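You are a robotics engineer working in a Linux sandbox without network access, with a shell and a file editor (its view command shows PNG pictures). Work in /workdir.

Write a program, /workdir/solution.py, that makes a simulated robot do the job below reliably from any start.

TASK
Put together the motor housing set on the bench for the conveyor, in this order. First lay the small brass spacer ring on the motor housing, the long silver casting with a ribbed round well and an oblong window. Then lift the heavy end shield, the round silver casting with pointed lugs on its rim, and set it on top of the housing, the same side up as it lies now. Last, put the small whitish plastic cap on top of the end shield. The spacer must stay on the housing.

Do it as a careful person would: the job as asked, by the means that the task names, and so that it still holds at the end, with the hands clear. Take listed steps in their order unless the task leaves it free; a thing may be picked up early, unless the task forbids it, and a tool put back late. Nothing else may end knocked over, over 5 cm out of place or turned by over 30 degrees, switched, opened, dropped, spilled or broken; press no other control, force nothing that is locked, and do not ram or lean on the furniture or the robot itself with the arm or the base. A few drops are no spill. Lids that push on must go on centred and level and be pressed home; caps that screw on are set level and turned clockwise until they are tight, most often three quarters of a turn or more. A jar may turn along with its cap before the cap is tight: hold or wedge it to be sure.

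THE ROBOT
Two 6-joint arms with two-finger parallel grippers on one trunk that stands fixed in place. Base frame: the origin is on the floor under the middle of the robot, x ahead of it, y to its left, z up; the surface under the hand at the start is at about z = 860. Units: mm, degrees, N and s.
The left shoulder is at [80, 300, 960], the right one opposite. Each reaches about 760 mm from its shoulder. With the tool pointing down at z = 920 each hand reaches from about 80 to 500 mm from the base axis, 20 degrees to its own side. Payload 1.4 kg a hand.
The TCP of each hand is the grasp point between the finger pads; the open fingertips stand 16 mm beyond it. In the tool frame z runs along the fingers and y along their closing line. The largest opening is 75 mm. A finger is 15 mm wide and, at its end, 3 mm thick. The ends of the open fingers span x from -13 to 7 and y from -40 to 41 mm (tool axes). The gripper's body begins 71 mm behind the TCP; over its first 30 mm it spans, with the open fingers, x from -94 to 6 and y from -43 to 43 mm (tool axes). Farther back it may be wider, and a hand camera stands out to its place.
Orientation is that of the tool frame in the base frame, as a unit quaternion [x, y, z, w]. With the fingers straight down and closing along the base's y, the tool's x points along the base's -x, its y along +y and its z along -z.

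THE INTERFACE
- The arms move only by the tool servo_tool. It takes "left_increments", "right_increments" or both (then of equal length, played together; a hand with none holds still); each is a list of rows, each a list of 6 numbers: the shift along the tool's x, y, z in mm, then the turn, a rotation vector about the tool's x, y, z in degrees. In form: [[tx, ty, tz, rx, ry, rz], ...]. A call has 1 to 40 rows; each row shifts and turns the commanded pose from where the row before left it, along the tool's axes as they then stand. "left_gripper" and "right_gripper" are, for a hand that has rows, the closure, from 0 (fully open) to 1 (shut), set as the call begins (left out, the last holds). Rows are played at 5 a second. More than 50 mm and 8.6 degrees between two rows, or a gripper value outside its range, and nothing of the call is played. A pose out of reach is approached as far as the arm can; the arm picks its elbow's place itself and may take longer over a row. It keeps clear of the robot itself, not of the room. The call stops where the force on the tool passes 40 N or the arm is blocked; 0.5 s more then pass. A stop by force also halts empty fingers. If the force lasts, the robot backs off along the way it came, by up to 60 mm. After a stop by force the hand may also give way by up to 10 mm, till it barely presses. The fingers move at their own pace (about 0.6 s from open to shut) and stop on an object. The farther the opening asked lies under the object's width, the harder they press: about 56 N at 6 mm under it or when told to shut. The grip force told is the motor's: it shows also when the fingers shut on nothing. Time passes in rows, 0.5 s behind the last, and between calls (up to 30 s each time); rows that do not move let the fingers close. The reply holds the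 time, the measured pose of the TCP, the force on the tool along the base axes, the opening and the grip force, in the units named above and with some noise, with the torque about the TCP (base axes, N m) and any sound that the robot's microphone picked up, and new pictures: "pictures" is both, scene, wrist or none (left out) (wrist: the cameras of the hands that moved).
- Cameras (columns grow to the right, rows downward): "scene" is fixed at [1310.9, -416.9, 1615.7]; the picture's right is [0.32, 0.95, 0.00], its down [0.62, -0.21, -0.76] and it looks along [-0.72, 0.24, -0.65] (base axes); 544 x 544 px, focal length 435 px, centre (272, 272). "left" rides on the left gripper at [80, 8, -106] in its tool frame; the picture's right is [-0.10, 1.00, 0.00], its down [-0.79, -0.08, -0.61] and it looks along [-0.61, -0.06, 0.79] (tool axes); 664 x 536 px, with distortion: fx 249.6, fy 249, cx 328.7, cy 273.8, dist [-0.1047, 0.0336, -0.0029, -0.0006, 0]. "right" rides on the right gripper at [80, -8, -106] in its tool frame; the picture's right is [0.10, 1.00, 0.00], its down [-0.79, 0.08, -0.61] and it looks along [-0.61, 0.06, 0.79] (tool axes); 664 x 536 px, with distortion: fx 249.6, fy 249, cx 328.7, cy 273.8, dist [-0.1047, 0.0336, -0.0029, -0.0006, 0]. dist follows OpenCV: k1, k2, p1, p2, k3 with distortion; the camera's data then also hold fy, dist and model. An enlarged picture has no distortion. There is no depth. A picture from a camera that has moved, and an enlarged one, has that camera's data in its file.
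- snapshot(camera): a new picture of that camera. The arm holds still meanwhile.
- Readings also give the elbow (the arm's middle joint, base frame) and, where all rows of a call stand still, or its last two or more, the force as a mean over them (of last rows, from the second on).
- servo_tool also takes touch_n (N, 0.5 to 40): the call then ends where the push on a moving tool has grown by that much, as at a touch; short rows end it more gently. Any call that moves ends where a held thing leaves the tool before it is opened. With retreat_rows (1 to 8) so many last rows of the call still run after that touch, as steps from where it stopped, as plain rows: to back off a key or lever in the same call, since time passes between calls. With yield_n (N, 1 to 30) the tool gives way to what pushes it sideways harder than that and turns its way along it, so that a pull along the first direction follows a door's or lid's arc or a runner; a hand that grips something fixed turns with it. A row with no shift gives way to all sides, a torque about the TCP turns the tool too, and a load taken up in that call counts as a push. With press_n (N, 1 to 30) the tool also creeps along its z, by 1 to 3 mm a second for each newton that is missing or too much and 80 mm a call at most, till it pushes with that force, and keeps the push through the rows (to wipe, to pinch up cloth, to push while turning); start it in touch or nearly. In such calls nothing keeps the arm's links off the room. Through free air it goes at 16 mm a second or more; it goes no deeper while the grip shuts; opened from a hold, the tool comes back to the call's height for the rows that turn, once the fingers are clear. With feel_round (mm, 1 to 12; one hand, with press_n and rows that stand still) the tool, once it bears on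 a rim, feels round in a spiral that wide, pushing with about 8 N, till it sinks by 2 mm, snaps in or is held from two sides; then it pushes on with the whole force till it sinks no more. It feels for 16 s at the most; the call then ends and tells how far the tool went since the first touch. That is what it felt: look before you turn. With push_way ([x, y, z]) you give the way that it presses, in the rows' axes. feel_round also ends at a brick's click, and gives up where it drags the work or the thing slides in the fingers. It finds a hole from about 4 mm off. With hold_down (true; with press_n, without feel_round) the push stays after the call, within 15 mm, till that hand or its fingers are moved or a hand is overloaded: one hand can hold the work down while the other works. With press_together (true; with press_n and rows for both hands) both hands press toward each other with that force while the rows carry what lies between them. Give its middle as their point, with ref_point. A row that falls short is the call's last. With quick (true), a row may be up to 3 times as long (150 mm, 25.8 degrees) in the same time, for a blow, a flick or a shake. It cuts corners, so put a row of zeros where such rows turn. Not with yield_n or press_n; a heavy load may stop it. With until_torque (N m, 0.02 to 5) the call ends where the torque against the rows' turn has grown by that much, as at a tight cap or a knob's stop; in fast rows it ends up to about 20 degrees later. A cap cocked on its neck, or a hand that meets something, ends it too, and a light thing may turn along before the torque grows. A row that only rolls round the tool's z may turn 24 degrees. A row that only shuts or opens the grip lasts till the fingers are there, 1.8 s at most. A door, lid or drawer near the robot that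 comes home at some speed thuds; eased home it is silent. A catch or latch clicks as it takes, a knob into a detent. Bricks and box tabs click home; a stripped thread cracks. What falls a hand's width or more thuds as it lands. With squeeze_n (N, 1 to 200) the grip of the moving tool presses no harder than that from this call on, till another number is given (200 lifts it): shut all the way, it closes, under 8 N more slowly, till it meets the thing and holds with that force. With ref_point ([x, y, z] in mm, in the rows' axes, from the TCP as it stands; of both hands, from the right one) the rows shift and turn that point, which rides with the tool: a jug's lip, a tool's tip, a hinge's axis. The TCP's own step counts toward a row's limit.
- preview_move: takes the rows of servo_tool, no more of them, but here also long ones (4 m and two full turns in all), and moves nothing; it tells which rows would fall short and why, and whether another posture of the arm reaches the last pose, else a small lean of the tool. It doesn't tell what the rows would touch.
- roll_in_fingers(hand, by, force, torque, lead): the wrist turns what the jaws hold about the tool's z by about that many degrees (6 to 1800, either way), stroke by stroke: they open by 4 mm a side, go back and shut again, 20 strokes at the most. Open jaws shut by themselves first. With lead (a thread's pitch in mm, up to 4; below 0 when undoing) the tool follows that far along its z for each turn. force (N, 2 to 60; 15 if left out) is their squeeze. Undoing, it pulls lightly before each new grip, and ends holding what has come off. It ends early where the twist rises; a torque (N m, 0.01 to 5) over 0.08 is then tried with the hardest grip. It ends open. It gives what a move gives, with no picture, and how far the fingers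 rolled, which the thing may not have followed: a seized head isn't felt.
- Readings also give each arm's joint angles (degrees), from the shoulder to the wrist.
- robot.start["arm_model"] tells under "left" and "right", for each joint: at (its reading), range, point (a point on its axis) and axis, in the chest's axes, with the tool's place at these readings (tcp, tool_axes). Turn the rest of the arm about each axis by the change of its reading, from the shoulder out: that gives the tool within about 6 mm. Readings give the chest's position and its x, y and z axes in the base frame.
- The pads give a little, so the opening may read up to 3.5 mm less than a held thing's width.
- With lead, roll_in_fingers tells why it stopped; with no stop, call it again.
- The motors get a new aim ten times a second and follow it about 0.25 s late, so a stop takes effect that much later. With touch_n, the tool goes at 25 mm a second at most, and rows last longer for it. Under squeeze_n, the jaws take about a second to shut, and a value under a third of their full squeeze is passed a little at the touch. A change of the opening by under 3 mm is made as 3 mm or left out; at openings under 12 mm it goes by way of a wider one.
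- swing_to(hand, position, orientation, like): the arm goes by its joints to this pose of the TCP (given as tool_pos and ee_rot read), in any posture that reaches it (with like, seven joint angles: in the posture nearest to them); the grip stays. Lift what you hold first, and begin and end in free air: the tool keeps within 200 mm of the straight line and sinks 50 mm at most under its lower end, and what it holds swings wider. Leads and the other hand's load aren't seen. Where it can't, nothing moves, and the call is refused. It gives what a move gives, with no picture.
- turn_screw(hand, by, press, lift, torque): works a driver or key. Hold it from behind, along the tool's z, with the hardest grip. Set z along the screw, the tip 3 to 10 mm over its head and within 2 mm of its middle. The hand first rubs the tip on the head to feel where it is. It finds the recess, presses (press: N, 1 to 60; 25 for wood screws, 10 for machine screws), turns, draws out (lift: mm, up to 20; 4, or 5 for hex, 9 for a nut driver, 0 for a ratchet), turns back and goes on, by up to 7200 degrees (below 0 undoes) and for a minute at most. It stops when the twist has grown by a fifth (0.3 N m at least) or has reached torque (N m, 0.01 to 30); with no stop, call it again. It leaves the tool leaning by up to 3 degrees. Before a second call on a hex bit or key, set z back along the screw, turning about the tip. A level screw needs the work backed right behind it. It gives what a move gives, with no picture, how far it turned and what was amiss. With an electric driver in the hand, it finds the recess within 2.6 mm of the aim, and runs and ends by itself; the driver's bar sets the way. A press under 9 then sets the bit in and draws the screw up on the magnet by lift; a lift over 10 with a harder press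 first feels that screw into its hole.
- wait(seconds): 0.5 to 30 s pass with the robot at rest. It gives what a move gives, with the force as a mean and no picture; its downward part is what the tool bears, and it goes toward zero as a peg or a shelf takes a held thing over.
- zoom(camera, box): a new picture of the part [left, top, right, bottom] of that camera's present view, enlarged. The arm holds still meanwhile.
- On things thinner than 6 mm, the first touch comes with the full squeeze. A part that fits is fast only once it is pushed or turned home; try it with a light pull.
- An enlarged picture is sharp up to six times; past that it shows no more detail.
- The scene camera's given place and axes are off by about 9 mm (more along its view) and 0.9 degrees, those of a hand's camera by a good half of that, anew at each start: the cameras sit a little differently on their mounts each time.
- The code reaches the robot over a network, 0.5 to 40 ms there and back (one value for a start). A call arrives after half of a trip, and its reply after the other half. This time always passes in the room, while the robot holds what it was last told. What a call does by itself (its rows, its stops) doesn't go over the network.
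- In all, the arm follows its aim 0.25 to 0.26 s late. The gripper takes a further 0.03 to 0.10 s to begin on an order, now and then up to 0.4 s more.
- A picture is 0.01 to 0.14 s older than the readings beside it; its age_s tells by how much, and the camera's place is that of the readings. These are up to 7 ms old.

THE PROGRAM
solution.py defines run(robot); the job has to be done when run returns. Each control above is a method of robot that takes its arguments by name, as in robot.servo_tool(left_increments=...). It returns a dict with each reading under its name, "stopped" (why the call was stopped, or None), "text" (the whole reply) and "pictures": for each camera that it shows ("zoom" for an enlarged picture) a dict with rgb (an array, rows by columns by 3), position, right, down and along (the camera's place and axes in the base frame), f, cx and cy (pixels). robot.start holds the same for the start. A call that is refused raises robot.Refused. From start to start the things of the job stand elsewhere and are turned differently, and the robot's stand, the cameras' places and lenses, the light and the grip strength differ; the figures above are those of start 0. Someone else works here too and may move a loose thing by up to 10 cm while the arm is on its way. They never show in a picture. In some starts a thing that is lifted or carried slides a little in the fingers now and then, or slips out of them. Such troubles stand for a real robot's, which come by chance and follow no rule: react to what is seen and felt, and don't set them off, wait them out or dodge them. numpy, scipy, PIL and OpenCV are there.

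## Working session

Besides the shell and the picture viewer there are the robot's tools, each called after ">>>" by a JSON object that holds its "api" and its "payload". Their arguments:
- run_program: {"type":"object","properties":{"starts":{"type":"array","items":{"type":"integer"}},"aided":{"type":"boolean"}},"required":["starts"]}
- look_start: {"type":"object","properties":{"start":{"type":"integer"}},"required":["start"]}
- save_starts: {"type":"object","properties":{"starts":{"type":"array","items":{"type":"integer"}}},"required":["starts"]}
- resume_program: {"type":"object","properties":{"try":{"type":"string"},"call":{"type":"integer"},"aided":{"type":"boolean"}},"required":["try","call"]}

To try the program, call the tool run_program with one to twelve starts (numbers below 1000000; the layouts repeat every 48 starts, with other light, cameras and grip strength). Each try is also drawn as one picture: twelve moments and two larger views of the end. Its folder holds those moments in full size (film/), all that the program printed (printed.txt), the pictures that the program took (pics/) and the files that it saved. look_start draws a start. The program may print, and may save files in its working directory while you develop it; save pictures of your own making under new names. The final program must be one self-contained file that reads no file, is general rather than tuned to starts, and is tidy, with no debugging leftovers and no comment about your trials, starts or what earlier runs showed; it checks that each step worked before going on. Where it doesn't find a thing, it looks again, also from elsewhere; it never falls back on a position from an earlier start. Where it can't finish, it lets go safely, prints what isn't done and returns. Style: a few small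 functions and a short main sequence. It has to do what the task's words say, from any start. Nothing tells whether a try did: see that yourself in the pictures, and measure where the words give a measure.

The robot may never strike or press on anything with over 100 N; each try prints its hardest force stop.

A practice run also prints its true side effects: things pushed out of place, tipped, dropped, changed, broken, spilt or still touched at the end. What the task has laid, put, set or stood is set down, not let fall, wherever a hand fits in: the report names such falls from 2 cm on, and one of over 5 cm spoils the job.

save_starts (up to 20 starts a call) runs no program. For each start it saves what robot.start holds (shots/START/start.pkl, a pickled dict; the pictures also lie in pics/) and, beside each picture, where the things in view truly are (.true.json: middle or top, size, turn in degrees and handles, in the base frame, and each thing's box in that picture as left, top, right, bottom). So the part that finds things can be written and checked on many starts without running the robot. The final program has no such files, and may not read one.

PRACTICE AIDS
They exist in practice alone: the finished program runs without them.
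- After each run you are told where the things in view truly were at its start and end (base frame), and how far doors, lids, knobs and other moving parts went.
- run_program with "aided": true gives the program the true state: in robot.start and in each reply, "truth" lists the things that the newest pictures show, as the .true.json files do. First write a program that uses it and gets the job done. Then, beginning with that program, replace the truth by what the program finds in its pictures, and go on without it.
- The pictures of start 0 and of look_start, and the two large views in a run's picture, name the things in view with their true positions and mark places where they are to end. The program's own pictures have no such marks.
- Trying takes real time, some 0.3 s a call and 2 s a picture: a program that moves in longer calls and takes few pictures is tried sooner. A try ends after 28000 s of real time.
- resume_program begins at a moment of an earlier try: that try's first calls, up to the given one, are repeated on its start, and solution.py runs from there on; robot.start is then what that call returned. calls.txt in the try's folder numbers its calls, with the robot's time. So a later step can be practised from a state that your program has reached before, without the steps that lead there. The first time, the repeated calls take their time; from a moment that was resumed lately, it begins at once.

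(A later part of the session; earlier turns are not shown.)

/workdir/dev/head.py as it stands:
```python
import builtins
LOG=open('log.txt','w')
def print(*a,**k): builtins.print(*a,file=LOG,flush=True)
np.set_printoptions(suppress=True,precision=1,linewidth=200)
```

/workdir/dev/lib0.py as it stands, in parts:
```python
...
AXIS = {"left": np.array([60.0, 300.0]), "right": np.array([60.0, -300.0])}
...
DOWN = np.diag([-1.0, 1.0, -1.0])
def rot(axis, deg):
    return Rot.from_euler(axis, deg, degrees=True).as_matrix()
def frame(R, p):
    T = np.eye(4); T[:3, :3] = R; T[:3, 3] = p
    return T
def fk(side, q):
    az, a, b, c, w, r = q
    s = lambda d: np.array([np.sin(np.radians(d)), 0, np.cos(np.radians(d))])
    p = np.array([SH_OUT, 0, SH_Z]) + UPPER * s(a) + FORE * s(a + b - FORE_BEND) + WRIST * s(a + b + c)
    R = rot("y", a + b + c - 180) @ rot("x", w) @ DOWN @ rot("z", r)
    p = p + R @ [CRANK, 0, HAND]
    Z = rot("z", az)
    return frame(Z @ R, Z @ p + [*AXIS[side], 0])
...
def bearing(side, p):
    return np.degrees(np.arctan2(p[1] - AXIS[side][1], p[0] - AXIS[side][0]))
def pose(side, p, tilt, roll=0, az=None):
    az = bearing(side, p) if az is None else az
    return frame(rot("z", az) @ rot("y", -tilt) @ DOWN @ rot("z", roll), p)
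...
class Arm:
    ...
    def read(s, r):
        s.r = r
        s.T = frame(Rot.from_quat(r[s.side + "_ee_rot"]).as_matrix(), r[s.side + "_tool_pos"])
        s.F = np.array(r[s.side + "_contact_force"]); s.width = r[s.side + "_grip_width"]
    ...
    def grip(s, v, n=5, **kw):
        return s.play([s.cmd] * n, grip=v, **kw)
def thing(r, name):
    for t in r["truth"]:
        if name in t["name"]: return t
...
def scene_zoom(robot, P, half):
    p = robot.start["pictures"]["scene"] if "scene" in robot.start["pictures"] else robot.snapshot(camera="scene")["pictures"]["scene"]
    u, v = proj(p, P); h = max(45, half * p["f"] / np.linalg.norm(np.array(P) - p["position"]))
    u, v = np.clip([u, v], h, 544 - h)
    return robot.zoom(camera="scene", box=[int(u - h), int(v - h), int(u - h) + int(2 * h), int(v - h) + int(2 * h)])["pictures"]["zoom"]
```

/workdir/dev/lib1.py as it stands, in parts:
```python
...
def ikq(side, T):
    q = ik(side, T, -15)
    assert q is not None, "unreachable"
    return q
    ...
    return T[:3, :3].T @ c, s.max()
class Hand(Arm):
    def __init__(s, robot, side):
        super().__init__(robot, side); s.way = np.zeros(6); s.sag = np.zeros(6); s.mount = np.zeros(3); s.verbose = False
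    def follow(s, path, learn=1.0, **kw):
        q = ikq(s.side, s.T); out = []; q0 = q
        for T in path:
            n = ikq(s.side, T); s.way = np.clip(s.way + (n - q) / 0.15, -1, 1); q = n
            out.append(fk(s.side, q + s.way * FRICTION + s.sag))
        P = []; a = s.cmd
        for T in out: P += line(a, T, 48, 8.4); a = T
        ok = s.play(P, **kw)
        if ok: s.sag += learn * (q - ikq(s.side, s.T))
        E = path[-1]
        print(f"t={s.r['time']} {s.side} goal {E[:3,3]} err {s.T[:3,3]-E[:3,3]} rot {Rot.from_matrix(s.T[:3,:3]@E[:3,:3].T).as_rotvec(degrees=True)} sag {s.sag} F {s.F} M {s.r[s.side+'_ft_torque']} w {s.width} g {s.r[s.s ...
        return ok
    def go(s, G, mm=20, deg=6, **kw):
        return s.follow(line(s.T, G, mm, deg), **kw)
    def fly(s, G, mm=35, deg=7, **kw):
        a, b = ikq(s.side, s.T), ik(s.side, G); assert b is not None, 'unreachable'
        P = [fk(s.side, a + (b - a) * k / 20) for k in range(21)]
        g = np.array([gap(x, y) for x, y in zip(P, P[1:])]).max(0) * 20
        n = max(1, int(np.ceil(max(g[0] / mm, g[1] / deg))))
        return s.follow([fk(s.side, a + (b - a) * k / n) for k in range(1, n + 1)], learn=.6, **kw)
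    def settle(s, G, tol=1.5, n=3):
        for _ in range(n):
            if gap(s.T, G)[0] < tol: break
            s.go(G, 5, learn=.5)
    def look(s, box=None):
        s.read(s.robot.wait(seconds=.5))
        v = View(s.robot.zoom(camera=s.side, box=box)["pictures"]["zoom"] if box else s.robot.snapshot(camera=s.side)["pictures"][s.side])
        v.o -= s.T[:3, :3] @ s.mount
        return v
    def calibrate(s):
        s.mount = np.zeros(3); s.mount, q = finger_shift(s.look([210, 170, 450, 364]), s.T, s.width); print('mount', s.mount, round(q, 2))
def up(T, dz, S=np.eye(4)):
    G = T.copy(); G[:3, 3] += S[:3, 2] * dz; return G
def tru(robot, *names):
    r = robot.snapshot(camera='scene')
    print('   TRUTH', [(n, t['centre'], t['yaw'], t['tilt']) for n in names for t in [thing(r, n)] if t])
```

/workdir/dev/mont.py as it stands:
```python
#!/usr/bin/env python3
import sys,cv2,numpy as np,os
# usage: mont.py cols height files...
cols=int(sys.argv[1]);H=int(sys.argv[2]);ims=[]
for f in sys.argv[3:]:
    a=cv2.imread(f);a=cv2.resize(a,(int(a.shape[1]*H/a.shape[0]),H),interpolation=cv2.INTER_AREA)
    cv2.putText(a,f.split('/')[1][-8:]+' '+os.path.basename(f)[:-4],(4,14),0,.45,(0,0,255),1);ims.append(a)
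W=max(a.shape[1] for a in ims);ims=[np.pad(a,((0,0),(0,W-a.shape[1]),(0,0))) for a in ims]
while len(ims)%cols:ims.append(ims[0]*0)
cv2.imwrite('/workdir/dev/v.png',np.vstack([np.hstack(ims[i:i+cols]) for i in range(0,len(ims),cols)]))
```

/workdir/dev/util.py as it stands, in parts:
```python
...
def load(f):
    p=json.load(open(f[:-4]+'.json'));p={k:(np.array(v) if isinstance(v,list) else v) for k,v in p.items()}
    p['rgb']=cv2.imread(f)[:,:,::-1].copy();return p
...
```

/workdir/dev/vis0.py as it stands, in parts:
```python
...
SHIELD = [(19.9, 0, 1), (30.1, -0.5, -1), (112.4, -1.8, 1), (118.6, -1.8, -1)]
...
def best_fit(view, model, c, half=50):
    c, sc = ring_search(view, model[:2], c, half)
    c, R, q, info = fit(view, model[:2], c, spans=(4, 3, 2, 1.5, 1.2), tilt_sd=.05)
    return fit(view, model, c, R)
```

View /workdir/dev/v.png

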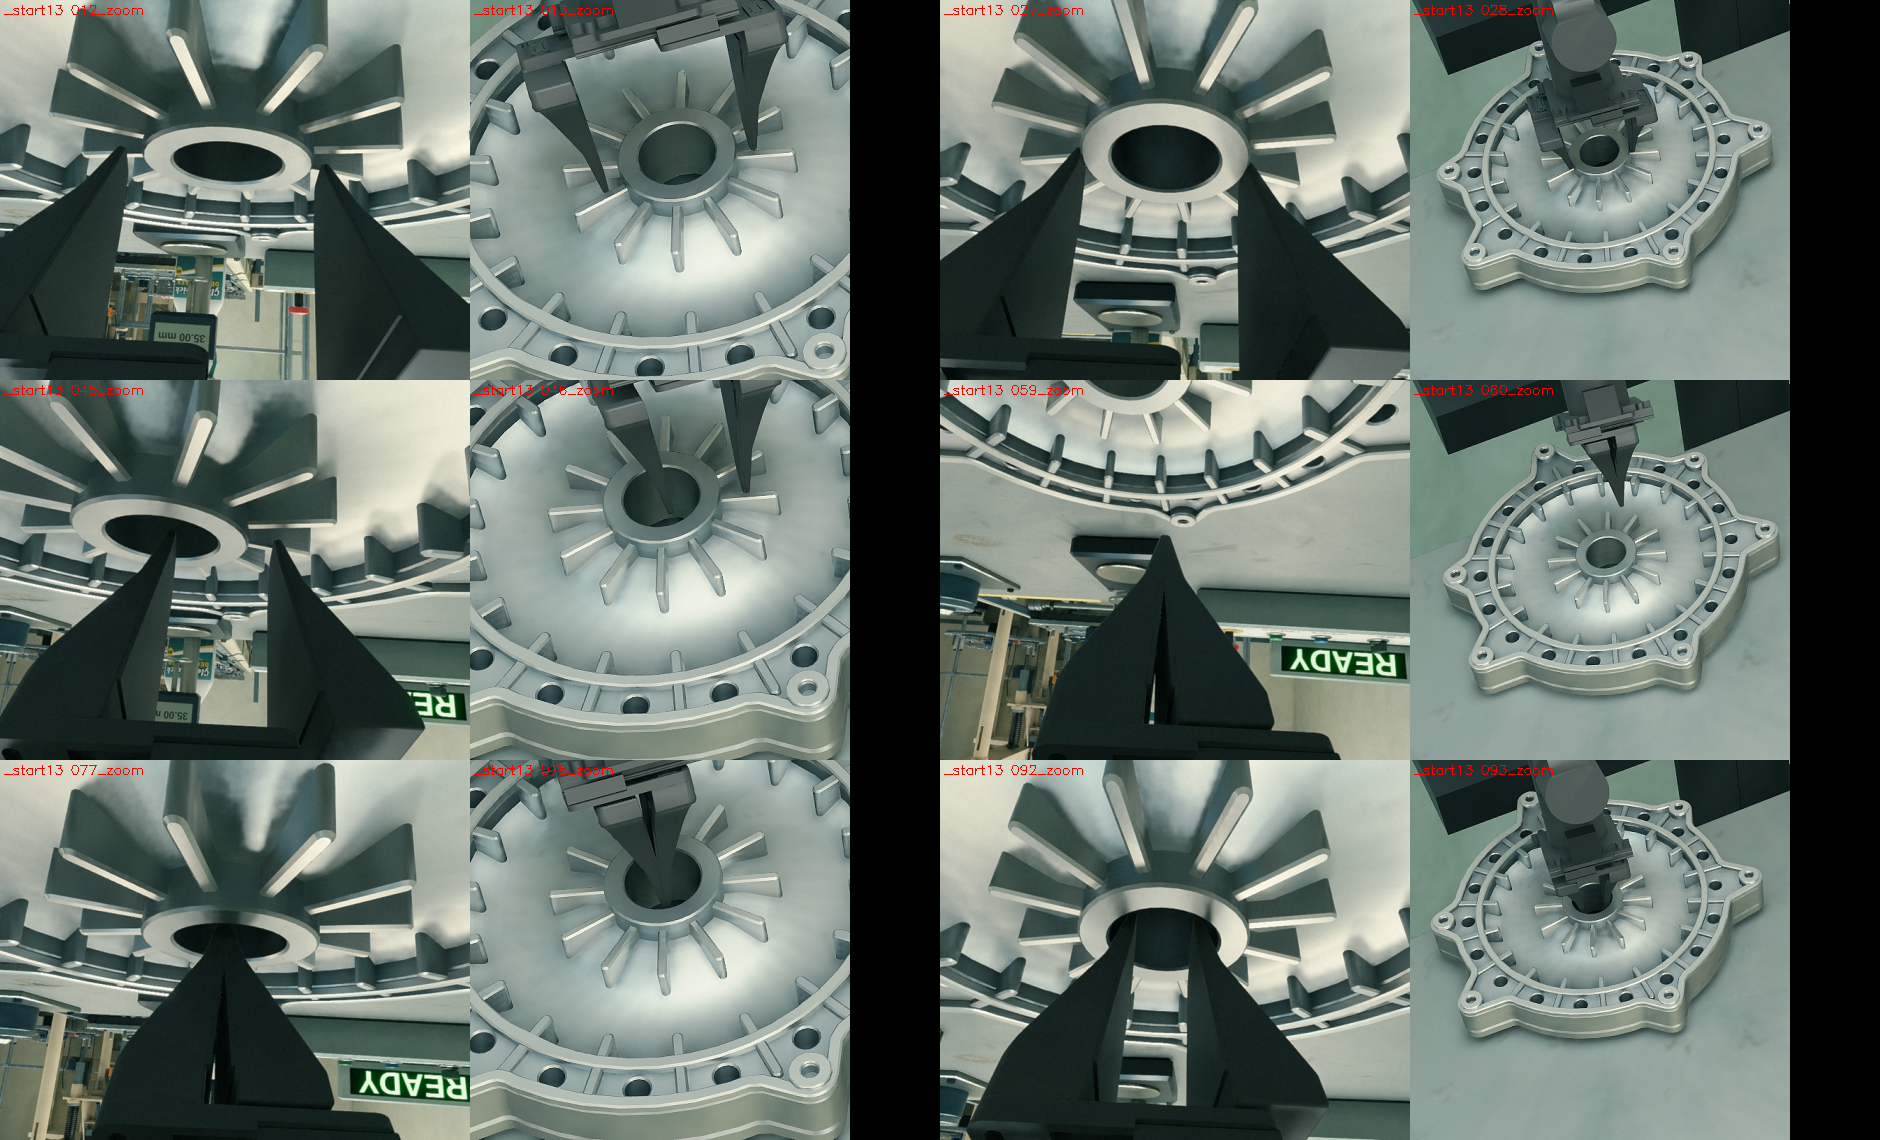

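```bash
cd /workdir; python3 - <<'E'
s=open('dev/lib1.py').read()
s=s.replace("class Hand(Arm):","""GIVE = np.array([.7, .55, .9, 2.6, 2.6, 2.6])
def lever(side, q):
    T = fk(side, q); p = T[:3, 3] + T[:3, :3] @ [5, 0, 12]
    return np.array([((fk(side, q + .01 * e) @ [5, 0, 12, 1])[2] - p[2]) / np.radians(.01) for e in np.eye(6)]) / 1000
class Hand(Arm):""")
s=s.replace("s.verbose = False","s.verbose = False; s.load = 0.0")
s=s.replace("def follow(s, path, learn=1.0, **kw):","def follow(s, path, learn=1.0, load=None, **kw):\n        loads = np.linspace(s.load, s.load if load is None else load, len(path) + 1)[1:]; s.load = loads[-1]")
s=s.replace("for T in path:\n            n =","for T, w in zip(path, loads):\n            n =").replace("FRICTION + s.sag))","FRICTION + s.sag + w * GIVE * lever(s.side, q)))")
open('dev/lib1.py','w').write(s)
E
cat > dev/e7.py <<'E'
def run(robot):
    A=Hand(robot,'right');L=Hand(robot,'left');s=robot.start
    P=np.array(thing(s,'shield')['centre'])+[0,0,24]
    h=thing(s,'housing');w=np.array(h['centre'])+43*np.array([np.cos(np.radians(h['yaw'])),np.sin(np.radians(h['yaw'])),0])
    A.go(up(A.T,1010-A.T[2,3]),30)
    az=bearing('right',P);u=rot('z',az)[:,0]
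    A.fly(pose('right',P-u*30+[0,0,120],40),grip=0);A.calibrate()
    c,R,q,_=best_fit(A.look(),SHIELD,P);print('shield',c,q,Rot.from_matrix(R).as_rotvec(degrees=True))
    S=frame(R@rot('z',az),c);t=44
    Rl=rot('y',-t)@DOWN
    G=S@frame(Rl,np.array([-1,0,-10])-Rl@[7,0,16])
    A.go(up(G,35));A.settle(up(G,35))
    A.go(G,6,learn=0);scene_zoom(robot,P,170)
    A.grip(1,8);print('grip',A.width,A.r['right_grip_force'],A.F)
    A.way[:]=0
    A.follow([up(G,k*.5) for k in range(1,9)],load=15,learn=0)
    A.go(up(G,50),8);A.settle(up(G,50),3,2);tru(robot,'shield')
    D=[]
    def rec():
        A.read(robot.wait(seconds=1));q=ikq('right',A.T);D.append((q,ikq('right',A.cmd)-q,A.way.copy(),lever('right',q),A.F,A.r['right_ft_torque']))
    tt=np.degrees(np.arccos(-G[2,2]))
    for r,z in((450,1000),(400,1060),(450,1030),(520,1060),(570,1030),(600,1000),(570,1030),(520,1000),(450,1060),(400,1000),(450,1060)):
        A.go(pose('right',[60+r,-300,z],tt),12);rec()
    pickle.dump(D,open('data.pkl','wb'))
    tru(robot,'shield');scene_zoom(robot,A.T[:3,3],200)
    L.go(up(L.T,1010-L.T[2,3]),30)
    L.fly(pose('left',[290,-10,960],62,0,-45));L.look();L.look([100,150,500,473])
    L.fly(pose('left',[300,300,1220],45))
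    b=bearing('right',w);u=rot('z',b)[:,0];d=np.linalg.norm(w[:2]-AXIS['right'])
    p=w-u*110;p[2]=G[2,3]+78
    G=pose('right',p,tt);A.fly(up(G,40),20);A.settle(up(G,40),3,2);tru(robot,'shield')
    A.go(up(G,10),5,learn=0);tru(robot,'shield')
    A.go(up(G,-6),3,learn=0);tru(robot,'shield')
    A.follow([up(G,-6)]*8,load=0,learn=0);tru(robot,'shield')
    A.grip(0,6);A.go(up(G,60),10);tru(robot,'shield');scene_zoom(robot,p,260)
E
cat dev/lib0.py dev/vis0.py dev/lib1.py dev/head.py dev/e7.py > solution.py
```

```text
(no output)
```

>>> {"api": "run_program", "payload": {"starts": [13], "aided": true}}

```text
start 13: the program ran to its end; ended at 90 s after 60 calls; force stops 0; side effects: end shield was dropped, not set down; end shield was let fall 7 cm into its place; picture: runs/014_start13/film.png
truly, at the start (base frame, mm): twelve millimetre brass spacer middle [538.0, 296.0, 866.0], turned 79.0 degrees; motor housing middle [519.0, 80.0, 899.0], turned 0.0 degrees; end shield middle [513.0, -350.0, 884.0], turned -144.0 degrees; blanking cap middle [616.0, 294.0, 870.0], turned -120.0 degrees; kitchen scale middle [740.0, 650.0, 869.0], turned -90.0 degrees
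truly, at the end (base frame, mm): twelve millimetre brass spacer middle [538.0, 296.0, 866.0], turned 79.0 degrees; motor housing middle [519.0, 79.0, 899.0], turned 0.0 degrees; end shield middle [388.0, -290.0, 884.0], turned -136.0 degrees; blanking cap middle [616.0, 294.0, 870.0], turned -120.0 degrees
truly, parts that move: gauge plunger slides from 0 (shut) to 35 (open) mm: -0 at the start, -0 to -0 on the way, -0 at the end; emergency stop slides from 0 (shut) to 8 (open) mm: 0 at the start, 0 to 0 on the way, 0 at the end
```

```bash
cd /workdir; d=$(ls -d runs/*start13|tail -1); cut -c1-230 $d/log.txt | tail -n +7; python3 dev/mont.py 4 420 $(ls $d/pics/*zoom.png|tail -n +2)
```

```text
grip 61.8 54.0 [-0.6 -0.8  3.9]
t=13.3 right goal [ 507.  -347.6  922.7] err [-2.8  0.   1.4] rot [0.1 0.8 0. ] sag [-0.1 -0.3  0.4 -0.4  0.3 -0. ] F [ -2.4   0.3 -16.7] M [-0.05, -0.3, 0.02] w 61.8 g 53.7 
t=15.1 right goal [ 507.  -347.6  968.7] err [-19.7   1.7 -28.4] rot [ 1.   7.3 -0.2] sag [ 0.  -2.5  0.1 -5.4  0.3 -0.3] F [ -0.3  -0.3 -25.7] M [-0.02, -0.19, 0.0] w 61.8 g 54.2 
t=17.5 right goal [ 507.  -347.6  968.7] err [-43.2   5.6 -46.6] rot [ 1.7 13.4  0.2] sag [ 0.  -2.5  0.1 -5.4  0.3 -0.3] F [-1.3 -0.6 -9. ] M [-0.19, 0.16, -0.12] w 61.3 g 53.6 stopped in row 7 (right hand): the arm was blocked; 
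t=21.5 right goal [ 507.  -347.6  968.7] err [-51.7   6.9 -46. ] rot [ 1.4 12.6  0.9] sag [ 0.  -2.5  0.1 -5.4  0.3 -0.3] F [  1.3   1.1 -14.4] M [0.01, -0.07, 0.01] w 61.8 g 54.4 stopped in row 15 (right hand): the arm was blocke
   TRUTH [('shield', [457.0, -344.0, 884.0], -143.0, 0)]
t=24.7 right goal [ 510. -300. 1000.] err [-61.2   4.3 -46.4] rot [-1.3 12.2  1.8] sag [ 0.  -2.5  0.1 -5.4  0.3 -0.3] F [ -1.1   0.1 -20. ] M [0.04, -0.12, -0.03] w 61.8 g 54.2 stopped in row 11 (right hand): the arm was blocked;
t=29.7 right goal [ 460. -300. 1060.] err [-75.3   2.7 -55.5] rot [ 0.  11.7  0.5] sag [ 0.  -2.5  0.1 -5.4  0.3 -0.3] F [ -1.8   1.  -20.7] M [0.03, -0.22, 0.0] w 61.8 g 53.9 stopped in row 12 (right hand): the arm was blocked; t
t=31.7 right goal [ 510. -300. 1030.] err [-66.    2.5  81. ] rot [ -0.1 -14.2   0.3] sag [ 0.  -2.5  0.1 -5.4  0.3 -0.3] F [ 2.2 -1.4  1.3] M [0.04, 0.08, 0.04] w 0.0 g 41.6 stopped in row 1 (right hand): the held thing left the 
t=36.7 right goal [ 580. -300. 1060.] err [ 20.6   0.7 129.2] rot [  0.1 -22.9   0.6] sag [ 0.1  4.3  4.6  6.1 -0.4 -0. ] F [-8.5  0.4 -7.4] M [-0.01, -0.11, -0.02] w 0.0 g 41.4 
t=41.7 right goal [ 630. -300. 1030.] err [-1.3 -0.4  5.5] rot [-0.3 -0.5 -0.4] sag [-0.   5.   4.5  6.1  0.2 -0.2] F [2.3 1.  1.6] M [0.0, 0.05, 0.02] w 0.0 g 41.5 
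t=44.5 right goal [ 660. -300. 1000.] err [0.2 0.5 2.7] rot [ 0.3 -0.5 -0. ] sag [-0.   5.5  4.   6.6  0.  -0.4] F [-6.1 -0.1 -2.3] M [-0.01, 0.05, -0.05] w 0.0 g 41.6 
t=47.3 right goal [ 630. -300. 1030.] err [ 0.8  0.4 -5.3] rot [-0.2  0.9  0.3] sag [-0.1  4.4  5.   5.8  0.1 -0. ] F [7.5 0.8 3.3] M [0.0, -0.02, -0.01] w 0.0 g 41.5 
t=50.4 right goal [ 580. -300. 1000.] err [ 0.9 -0.7 -1.9] rot [-0.1  0.5  0.1] sag [-0.   3.8  5.8  5.1  0.1  0.1] F [10.7  0.2  3. ] M [0.0, 0.13, 0.09] w 0.0 g 41.4 
t=54.0 right goal [ 510. -300. 1060.] err [ 0.9 -0.4 -4.2] rot [ 0.1  0.2 -0.3] sag [ 0.   3.5  5.3  5.7  0.2 -0.1] F [6.8 0.6 1.9] M [0.02, -0.11, 0.02] w 0.0 g 42.0 
t=57.5 right goal [ 460. -300. 1000.] err [-0.6  0.5 -1.7] rot [ 0.1  0.5 -0.1] sag [-0.   3.3  5.4  5.3  0.2 -0.3] F [ 4.3 -0.1  2.2] M [0.03, 0.09, 0.03] w 0.0 g 41.5 
t=60.9 right goal [ 510. -300. 1060.] err [-0.2 -1.1  0.6] rot [-0.2 -0.3  0.3] sag [0.1 3.5 5.1 5.6 0.  0.1] F [1.  1.2 2.1] M [-0.06, 0.04, -0.03] w 0.0 g 41.8 
   TRUTH [('shield', [388.0, -290.0, 884.0], -136.0, 0)]
t=64.0 left goal [ 332.1  530.4 1010. ] err [-0.9 -1.3 -5.6] rot [-0.1 -0.   0.1] sag [0. 0. 0. 0. 0. 0.] F [-6.3 -3.5 -3.2] M [0.05, -0.01, 0.03] w 75.1 g 0.1  left hand out of reach, approached as far as the arm can: row 5 (row 
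t=68.3 left goal [290. -10. 960.] err [-0.2  2.2  3.4] rot [-0.1  0.2  0.1] sag [-0.2  0.5  0.2 -0.7  0.2  0. ] F [ 1.6 -3.2  1.1] M [0.1, 0.04, -0.01] w 75.1 g 0.2 
t=73.7 left goal [ 300.  300. 1220.] err [3.3 0.8 1.5] rot [ 0.1 -0.2 -0.3] sag [-0.4  0.1  0.6 -0.7  0.4 -0.3] F [-0.6 -2.1 -4.3] M [-0.01, -0.08, 0.05] w 75.1 g 0.0 
t=77.8 right goal [ 474.3   13.6 1036.7] err [-2.2  1.6  6.4] rot [ 0.8 -0.6  0.1] sag [-0.   4.   5.   5.8 -0.  -0.1] F [-6.3 -4.9 -3. ] M [0.0, 0.03, 0.05] w 0.0 g 41.7 
t=78.8 right goal [ 474.3   13.6 1036.7] err [-0.4  0.3  3.8] rot [ 0.2 -0.2  0.2] sag [-0.   4.1  5.2  5.7 -0.1  0. ] F [-7.1 -5.4 -4.4] M [0.1, -0.05, 0.05] w 0.0 g 41.7 
t=79.5 right goal [ 474.3   13.6 1036.7] err [ 0.8 -0.6  2. ] rot [-0.1 -0.4 -0.2] sag [-0.   4.2  5.3  5.7  0.1  0.1] F [0.2 0.2 2. ] M [-0.05, 0.06, 0.02] w 0.0 g 41.5 
   TRUTH [('shield', [388.0, -290.0, 884.0], -136.0, 0)]
t=81.4 right goal [ 474.3   13.6 1006.7] err [-0.2 -0.2  0.7] rot [ 0.1 -0.1 -0. ] sag [-0.   4.2  5.3  5.7  0.1  0.1] F [3.8 2.5 2. ] M [-0.07, 0.04, -0.01] w 0.0 g 42.0 
   TRUTH [('shield', [388.0, -290.0, 884.0], -136.0, 0)]
t=83.1 right goal [474.3  13.6 990.7] err [ 0.1 -0.3  0.2] rot [0.2 0.  0.1] sag [-0.   4.2  5.3  5.7  0.1  0.1] F [0.6 1.2 1.8] M [-0.06, 0.03, -0.03] w 0.0 g 41.6 
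   TRUTH [('shield', [388.0, -290.0, 884.0], -136.0, 0)]
t=85.3 right goal [474.3  13.6 990.7] err [-12.3  -8.4 -32.3] rot [-2.8  4.1  0. ] sag [-0.   4.2  5.3  5.7  0.1  0.1] F [-5.  -3.5  7.7] M [-0.04, -0.06, -0.05] w 0.0 g 41.8 
   TRUTH [('shield', [388.0, -290.0, 884.0], -136.0, 0)]
t=90.2 right goal [ 474.3   13.6 1056.7] err [-28.1 -20.8 -80.1] rot [-9.1 12.4 -0.3] sag [-0.   0.  -0.1 -0.3  0.  -0.4] F [-4.8 -3.3 -1.6] M [0.0, -0.05, -0.02] w 75.1 g 0.1 
   TRUTH [('shield', [388.0, -290.0, 884.0], -136.0, 0)]
```

View /workdir/dev/v.png

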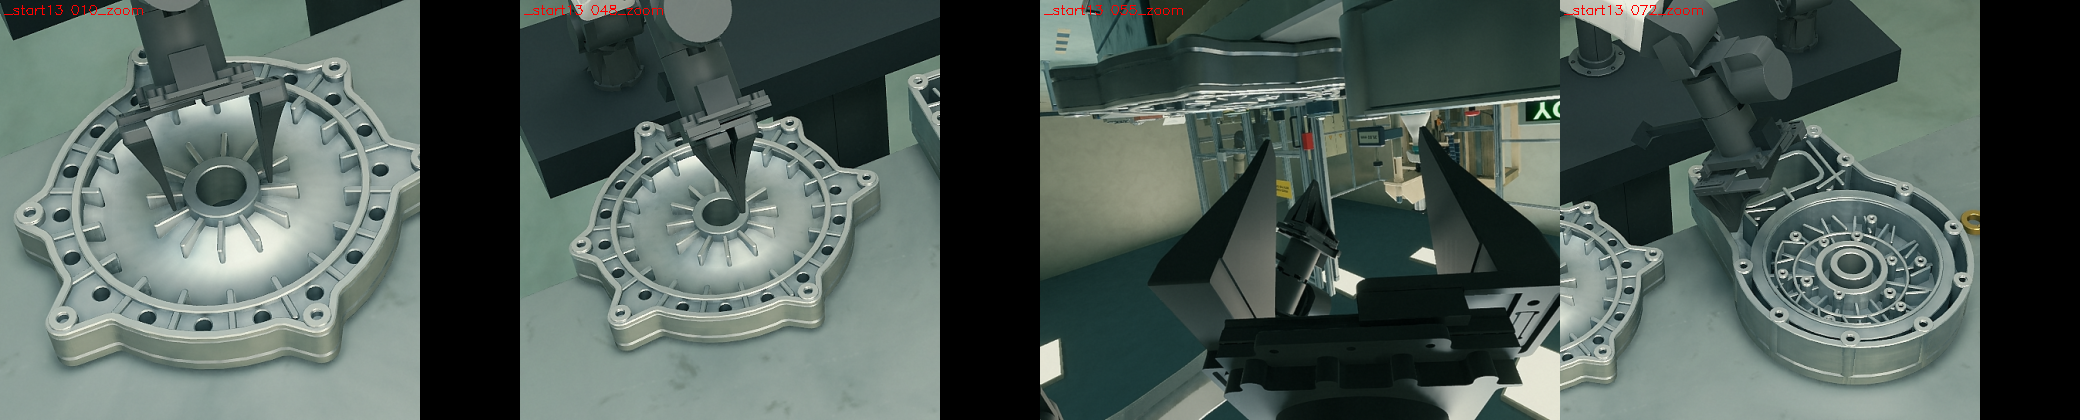

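```bash
cd /workdir; d=runs/014_start13; grep -o "stopped in row.*" $d/log.txt; grep -o "left hand out of.*" $d/log.txt; python3 - <<'E'
import pickle,numpy as np
np.set_printoptions(suppress=True,precision=2,linewidth=200)
for d in pickle.load(open('/workdir/runs/014_start13/data.pkl','rb'))[:3]: print(*d)
E
python3 dev/mont.py 4 330 $d/film/0[1-4]*.png
```

```text
stopped in row 7 (right hand): the arm was blocked; the commanded pose is now the measured one
stopped in row 15 (right hand): the arm was blocked; the commanded pose is now the measured one
stopped in row 11 (right hand): the arm was blocked; the commanded pose is now the measured one
stopped in row 12 (right hand): the arm was blocked; the commanded pose is now the measured one
stopped in row 1 (right hand): the held thing left the tool; the commanded pose is now the measured one
left hand out of reach, approached as far as the arm can: row 5 (row 5: joint 4 at its end (1 is at the shoulder); short by 4.0 mm and 0.0 degrees)
[  1.01   6.62 109.21  30.09  -0.44  -1.52] [-0.07 -1.19 -0.79  2.7   0.11  0.09] [ 1.    0.42 -1.   -1.   -0.    0.95] [ 0.   -0.38 -0.35 -0.1  -0.   -0.  ] [ -0.2   0.  -19.9] [0.03, -0.13, 0.03]
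[  0.35 -14.03 105.97  30.06  -0.03  -0.06] [ 0.07  4.28  5.61 14.28  0.15  0.04] [-1. -1. -1.  1.  1.  1.] [ 0.   -0.37 -0.44 -0.19 -0.   -0.  ] [ 2.5 -1.   1.5] [0.01, 0.1, -0.02]
[  0.42 -14.74 105.93  29.23  -0.19  -0.08] [ 0.07 -0.12  0.11 -0.15 -0.06  0.03] [-1.    1.   -1.    1.    0.94  1.  ] [ 0.   -0.37 -0.44 -0.19 -0.   -0.  ] [0.3 0.  0.3] [0.02, -0.04, -0.04]
```

View /workdir/dev/v.png

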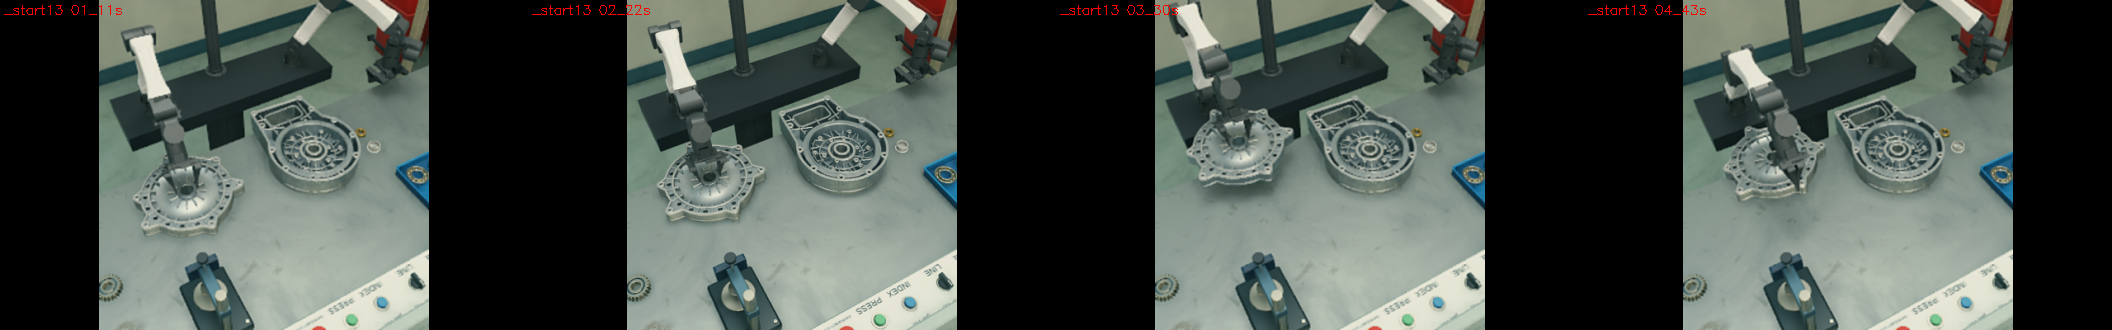

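```bash
cd /workdir && ls -la . dev runs | head -120 && cat dev/lib0.py
```

```text
.:
total 48
drwxr-xr-x  7 agent agent  4096 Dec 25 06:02 .
drwxr-xr-x 22 root  root   4096 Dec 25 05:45 ..
drwxr-xr-x  2 agent agent  4096 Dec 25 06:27 dev
drwxr-xr-x  2 agent agent  4096 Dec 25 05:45 pics
drwxr-xr-x 20 agent agent  4096 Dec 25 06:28 runs
drwxr-xr-x 50 agent agent  4096 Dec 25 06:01 shots
-rw-r--r--  1 agent agent 16564 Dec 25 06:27 solution.py
drwxr-xr-x  3 agent agent  4096 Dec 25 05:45 start0

dev:
total 17400
drwxr-xr-x 2 agent agent    4096 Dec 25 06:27 .
drwxr-xr-x 7 agent agent    4096 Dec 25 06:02 ..
-rw-r--r-- 1 agent agent     596 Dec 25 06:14 a2.py
-rw-r--r-- 1 agent agent    1984 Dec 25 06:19 a3.py
-rw-r--r-- 1 agent agent    1884 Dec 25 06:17 a4.py
-rw-r--r-- 1 agent agent    2565 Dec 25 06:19 a5.py
-rw-r--r-- 1 agent agent    1104 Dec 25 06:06 e1.py
-rw-r--r-- 1 agent agent    1492 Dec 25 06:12 e2.py
-rw-r--r-- 1 agent agent     841 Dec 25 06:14 e3.py
-rw-r--r-- 1 agent agent     436 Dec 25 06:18 e4.py
-rw-r--r-- 1 agent agent     964 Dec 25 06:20 e5.py
-rw-r--r-- 1 agent agent    1380 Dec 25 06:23 e6.py
-rw-r--r-- 1 agent agent    1998 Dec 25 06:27 e7.py
-rw-r--r-- 1 agent agent     159 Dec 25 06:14 head.py
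-rw-r--r-- 1 agent agent     841 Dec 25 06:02 lay.py
-rw-r--r-- 1 agent agent    5705 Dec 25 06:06 lib0.py
-rw-r--r-- 1 agent agent    3942 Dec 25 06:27 lib1.py
-rw-r--r-- 1 agent agent 4120456 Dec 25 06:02 m0.png
-rw-r--r-- 1 agent agent 4445337 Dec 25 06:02 m1.png
-rw-r--r-- 1 agent agent 4288015 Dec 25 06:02 m2.png
-rw-r--r-- 1 agent agent 4249358 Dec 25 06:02 m3.png
-rw-r--r-- 1 agent agent     604 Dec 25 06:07 mont.py
-rw-r--r-- 1 agent agent    1081 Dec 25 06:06 reach.py
-rw-r--r-- 1 agent agent    2037 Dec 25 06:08 rz.py
-rw-r--r-- 1 agent agent     872 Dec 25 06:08 util.py
-rw-r--r-- 1 agent agent  608426 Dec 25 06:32 v.png
-rw-r--r-- 1 agent agent    4760 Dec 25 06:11 vis0.py

runs:
total 80
drwxr-xr-x 20 agent agent 4096 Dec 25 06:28 .
drwxr-xr-x  7 agent agent 4096 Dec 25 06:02 ..
drwxr-xr-x  3 agent agent 4096 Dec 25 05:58 003_start8
drwxr-xr-x  4 agent agent 4096 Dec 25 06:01 005_start19
drwxr-xr-x  4 agent agent 4096 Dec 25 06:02 006_start19
drwxr-xr-x  4 agent agent 4096 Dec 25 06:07 007_start13
drwxr-xr-x  4 agent agent 4096 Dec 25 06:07 007_start14
drwxr-xr-x  4 agent agent 4096 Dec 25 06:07 007_start21
drwxr-xr-x  4 agent agent 4096 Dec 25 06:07 007_start7
drwxr-xr-x  4 agent agent 4096 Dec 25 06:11 008_start13
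drwxr-xr-x  4 agent agent 4096 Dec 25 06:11 008_start45
drwxr-xr-x  4 agent agent 4096 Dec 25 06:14 009_start13
drwxr-xr-x  4 agent agent 4096 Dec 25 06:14 009_start45
drwxr-xr-x  4 agent agent 4096 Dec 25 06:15 010_start21
drwxr-xr-x  4 agent agent 4096 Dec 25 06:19 011_start15
drwxr-xr-x  4 agent agent 4096 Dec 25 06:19 011_start9
drwxr-xr-x  4 agent agent 4096 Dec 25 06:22 012_start13
drwxr-xr-x  4 agent agent 4096 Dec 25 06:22 012_start7
drwxr-xr-x  4 agent agent 4096 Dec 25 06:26 013_start13
drwxr-xr-x  4 agent agent 4096 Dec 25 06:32 014_start13
import numpy as np, cv2, pickle
from scipy.spatial.transform import Rotation as Rot

BENCH = 860.0
AXIS = {"left": np.array([60.0, 300.0]), "right": np.array([60.0, -300.0])}
SH_OUT, SH_Z, UPPER, FORE, FORE_BEND, WRIST, HAND, CRANK = 20.0, 960.0, 264.0, 252.3, 13.76, 73.8, 166.6, 44.0
LO = np.array([-148, -88, 14, -88, -88, -118.0]); HI = np.array([148, 118, 175, 88, 88, 118.0])
DOWN = np.diag([-1.0, 1.0, -1.0])

def rot(axis, deg):
    return Rot.from_euler(axis, deg, degrees=True).as_matrix()
def frame(R, p):
    T = np.eye(4); T[:3, :3] = R; T[:3, 3] = p
    return T
def fk(side, q):
    az, a, b, c, w, r = q
    s = lambda d: np.array([np.sin(np.radians(d)), 0, np.cos(np.radians(d))])
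    p = np.array([SH_OUT, 0, SH_Z]) + UPPER * s(a) + FORE * s(a + b - FORE_BEND) + WRIST * s(a + b + c)
    R = rot("y", a + b + c - 180) @ rot("x", w) @ DOWN @ rot("z", r)
    p = p + R @ [CRANK, 0, HAND]
    Z = rot("z", az)
    return frame(Z @ R, Z @ p + [*AXIS[side], 0])
def ik(side, T, margin=0):
    p = T[:3, 3] - T[:3, :3] @ [CRANK, 0, HAND] - [*AXIS[side], SH_Z]
    az = np.degrees(np.arctan2(p[1], p[0]))
    R = rot("z", -az) @ T[:3, :3]
    w = np.degrees(np.arcsin(R[1, 2])); pitch = np.arctan2(R[0, 2], R[2, 2]) % (2*np.pi)
    x, z = np.hypot(p[0], p[1]) - SH_OUT - WRIST * np.sin(pitch), p[2] - WRIST * np.cos(pitch)
    d = np.hypot(x, z); pitch = np.degrees(pitch)
    cb = (d * d - UPPER**2 - FORE**2) / (2 * UPPER * FORE)
    if abs(cb) > 1: return None
    b = np.arccos(cb)
    a = np.degrees(np.arctan2(x, z) - np.arctan2(FORE * np.sin(b), UPPER + FORE * cb))
    b = np.degrees(b) + FORE_BEND
    M = (rot("y", pitch - 180) @ rot("x", w) @ DOWN).T @ R
    q = np.array([az, a, b, pitch - a - b, w, np.degrees(np.arctan2(M[1, 0], M[0, 0]))])
    return q if np.all(q > LO + margin) and np.all(q < HI - margin) else None
def bearing(side, p):
    return np.degrees(np.arctan2(p[1] - AXIS[side][1], p[0] - AXIS[side][0]))
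def pose(side, p, tilt, roll=0, az=None):
    az = bearing(side, p) if az is None else az
    return frame(rot("z", az) @ rot("y", -tilt) @ DOWN @ rot("z", roll), p)
def line(A, B, mm=25, deg=6):
    rv = Rot.from_matrix(B[:3, :3] @ A[:3, :3].T).as_rotvec(); d = B[:3, 3] - A[:3, 3]
    n = max(1, int(np.ceil(max(np.linalg.norm(d) / mm, np.degrees(np.linalg.norm(rv)) / deg))))
    return [frame(Rot.from_rotvec(rv * k / n).as_matrix() @ A[:3, :3], A[:3, 3] + d * k / n) for k in range(1, n + 1)]
def gap(A, B):
    return np.linalg.norm(A[:3, 3] - B[:3, 3]), np.degrees(Rot.from_matrix(A[:3, :3].T @ B[:3, :3]).magnitude())

class Arm:
    def __init__(s, robot, side):
        s.robot, s.side = robot, side
        s.read(robot.start); s.cmd = s.T.copy(); s.verbose = True
    def read(s, r):
        s.r = r
        s.T = frame(Rot.from_quat(r[s.side + "_ee_rot"]).as_matrix(), r[s.side + "_tool_pos"])
        s.F = np.array(r[s.side + "_contact_force"]); s.width = r[s.side + "_grip_width"]
    def play(s, path, grip=None, **kw):
        for i in range(0, len(path), 40):
            rows = []
            for T in path[i:i + 40]:
                D = np.linalg.inv(s.cmd) @ T; s.cmd = T
                rows.append([*map(float, D[:3, 3]), *map(float, Rot.from_matrix(D[:3, :3]).as_rotvec(degrees=True))])
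            a = {s.side + "_increments": rows, **kw}
            if grip is not None: a[s.side + "_gripper"] = grip
            r = s.robot.servo_tool(**a); s.read(r)
            odd = [k + ": " + str(v) for k, v in r.items() if "reach" in k or "sound" in k or "heard" in k]
            if s.verbose:
                print(f"t={r['time']} {s.side} cmd {s.cmd[:3,3].round(1)} lag {(s.T[:3,3]-s.cmd[:3,3]).round(1)} rot {Rot.from_matrix(s.T[:3,:3]@s.cmd[:3,:3].T).as_rotvec(degrees=True).round(1)} F {s.F} M {r[s.side+'_ft_torque']} w {s.width} g {r[s.side+'_grip_force']}", r["stopped"] or "", *odd)
            if r["stopped"] or any("reach" in k for k in r):
                s.cmd = s.T.copy(); return False
        return True
    def to(s, G, mm=25, deg=6, **kw):
        return s.play(line(s.cmd, G, mm, deg), **kw)
    def shift(s, d, mm=10, **kw):
        G = s.cmd.copy(); G[:3, 3] += d
        return s.to(G, mm, **kw)
    def swing(s, G, mm=35, deg=7, **kw):
        a, b = ik(s.side, s.cmd), ik(s.side, G)
        assert b is not None, "unreachable"
        if a is None: return s.to(G, **kw)
        P = [fk(s.side, a + (b - a) * k / 50) for k in range(51)]
        g = np.array([gap(x, y) for x, y in zip(P, P[1:])]).max(0) * 50
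        n = max(1, int(np.ceil(max(g[0] / mm, g[1] / deg))))
        return s.play([fk(s.side, a + (b - a) * k / n) for k in range(1, n + 1)], **kw)
    def trim(s, G, n=3, tol=1.0):
        for _ in range(n):
            e = gap(s.T, G)
            if e[0] < tol and e[1] < 1: break
            C = frame(G[:3, :3] @ s.T[:3, :3].T @ s.cmd[:3, :3], s.cmd[:3, 3] + G[:3, 3] - s.T[:3, 3])
            s.to(C, 10, 3)
    def grip(s, v, n=5, **kw):
        return s.play([s.cmd] * n, grip=v, **kw)
def thing(r, name):
    for t in r["truth"]:
        if name in t["name"]: return t
def proj(p, P):
    d = np.array(P) - p["position"]
    return np.stack([p["cx"] + p["f"] * (d @ p["right"]) / (d @ p["along"]), p["cy"] + p["f"] * (d @ p["down"]) / (d @ p["along"])], -1)
def scene_zoom(robot, P, half):
    p = robot.start["pictures"]["scene"] if "scene" in robot.start["pictures"] else robot.snapshot(camera="scene")["pictures"]["scene"]
    u, v = proj(p, P); h = max(45, half * p["f"] / np.linalg.norm(np.array(P) - p["position"]))
    u, v = np.clip([u, v], h, 544 - h)
    return robot.zoom(camera="scene", box=[int(u - h), int(v - h), int(u - h) + int(2 * h), int(v - h) + int(2 * h)])["pictures"]["zoom"]
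```

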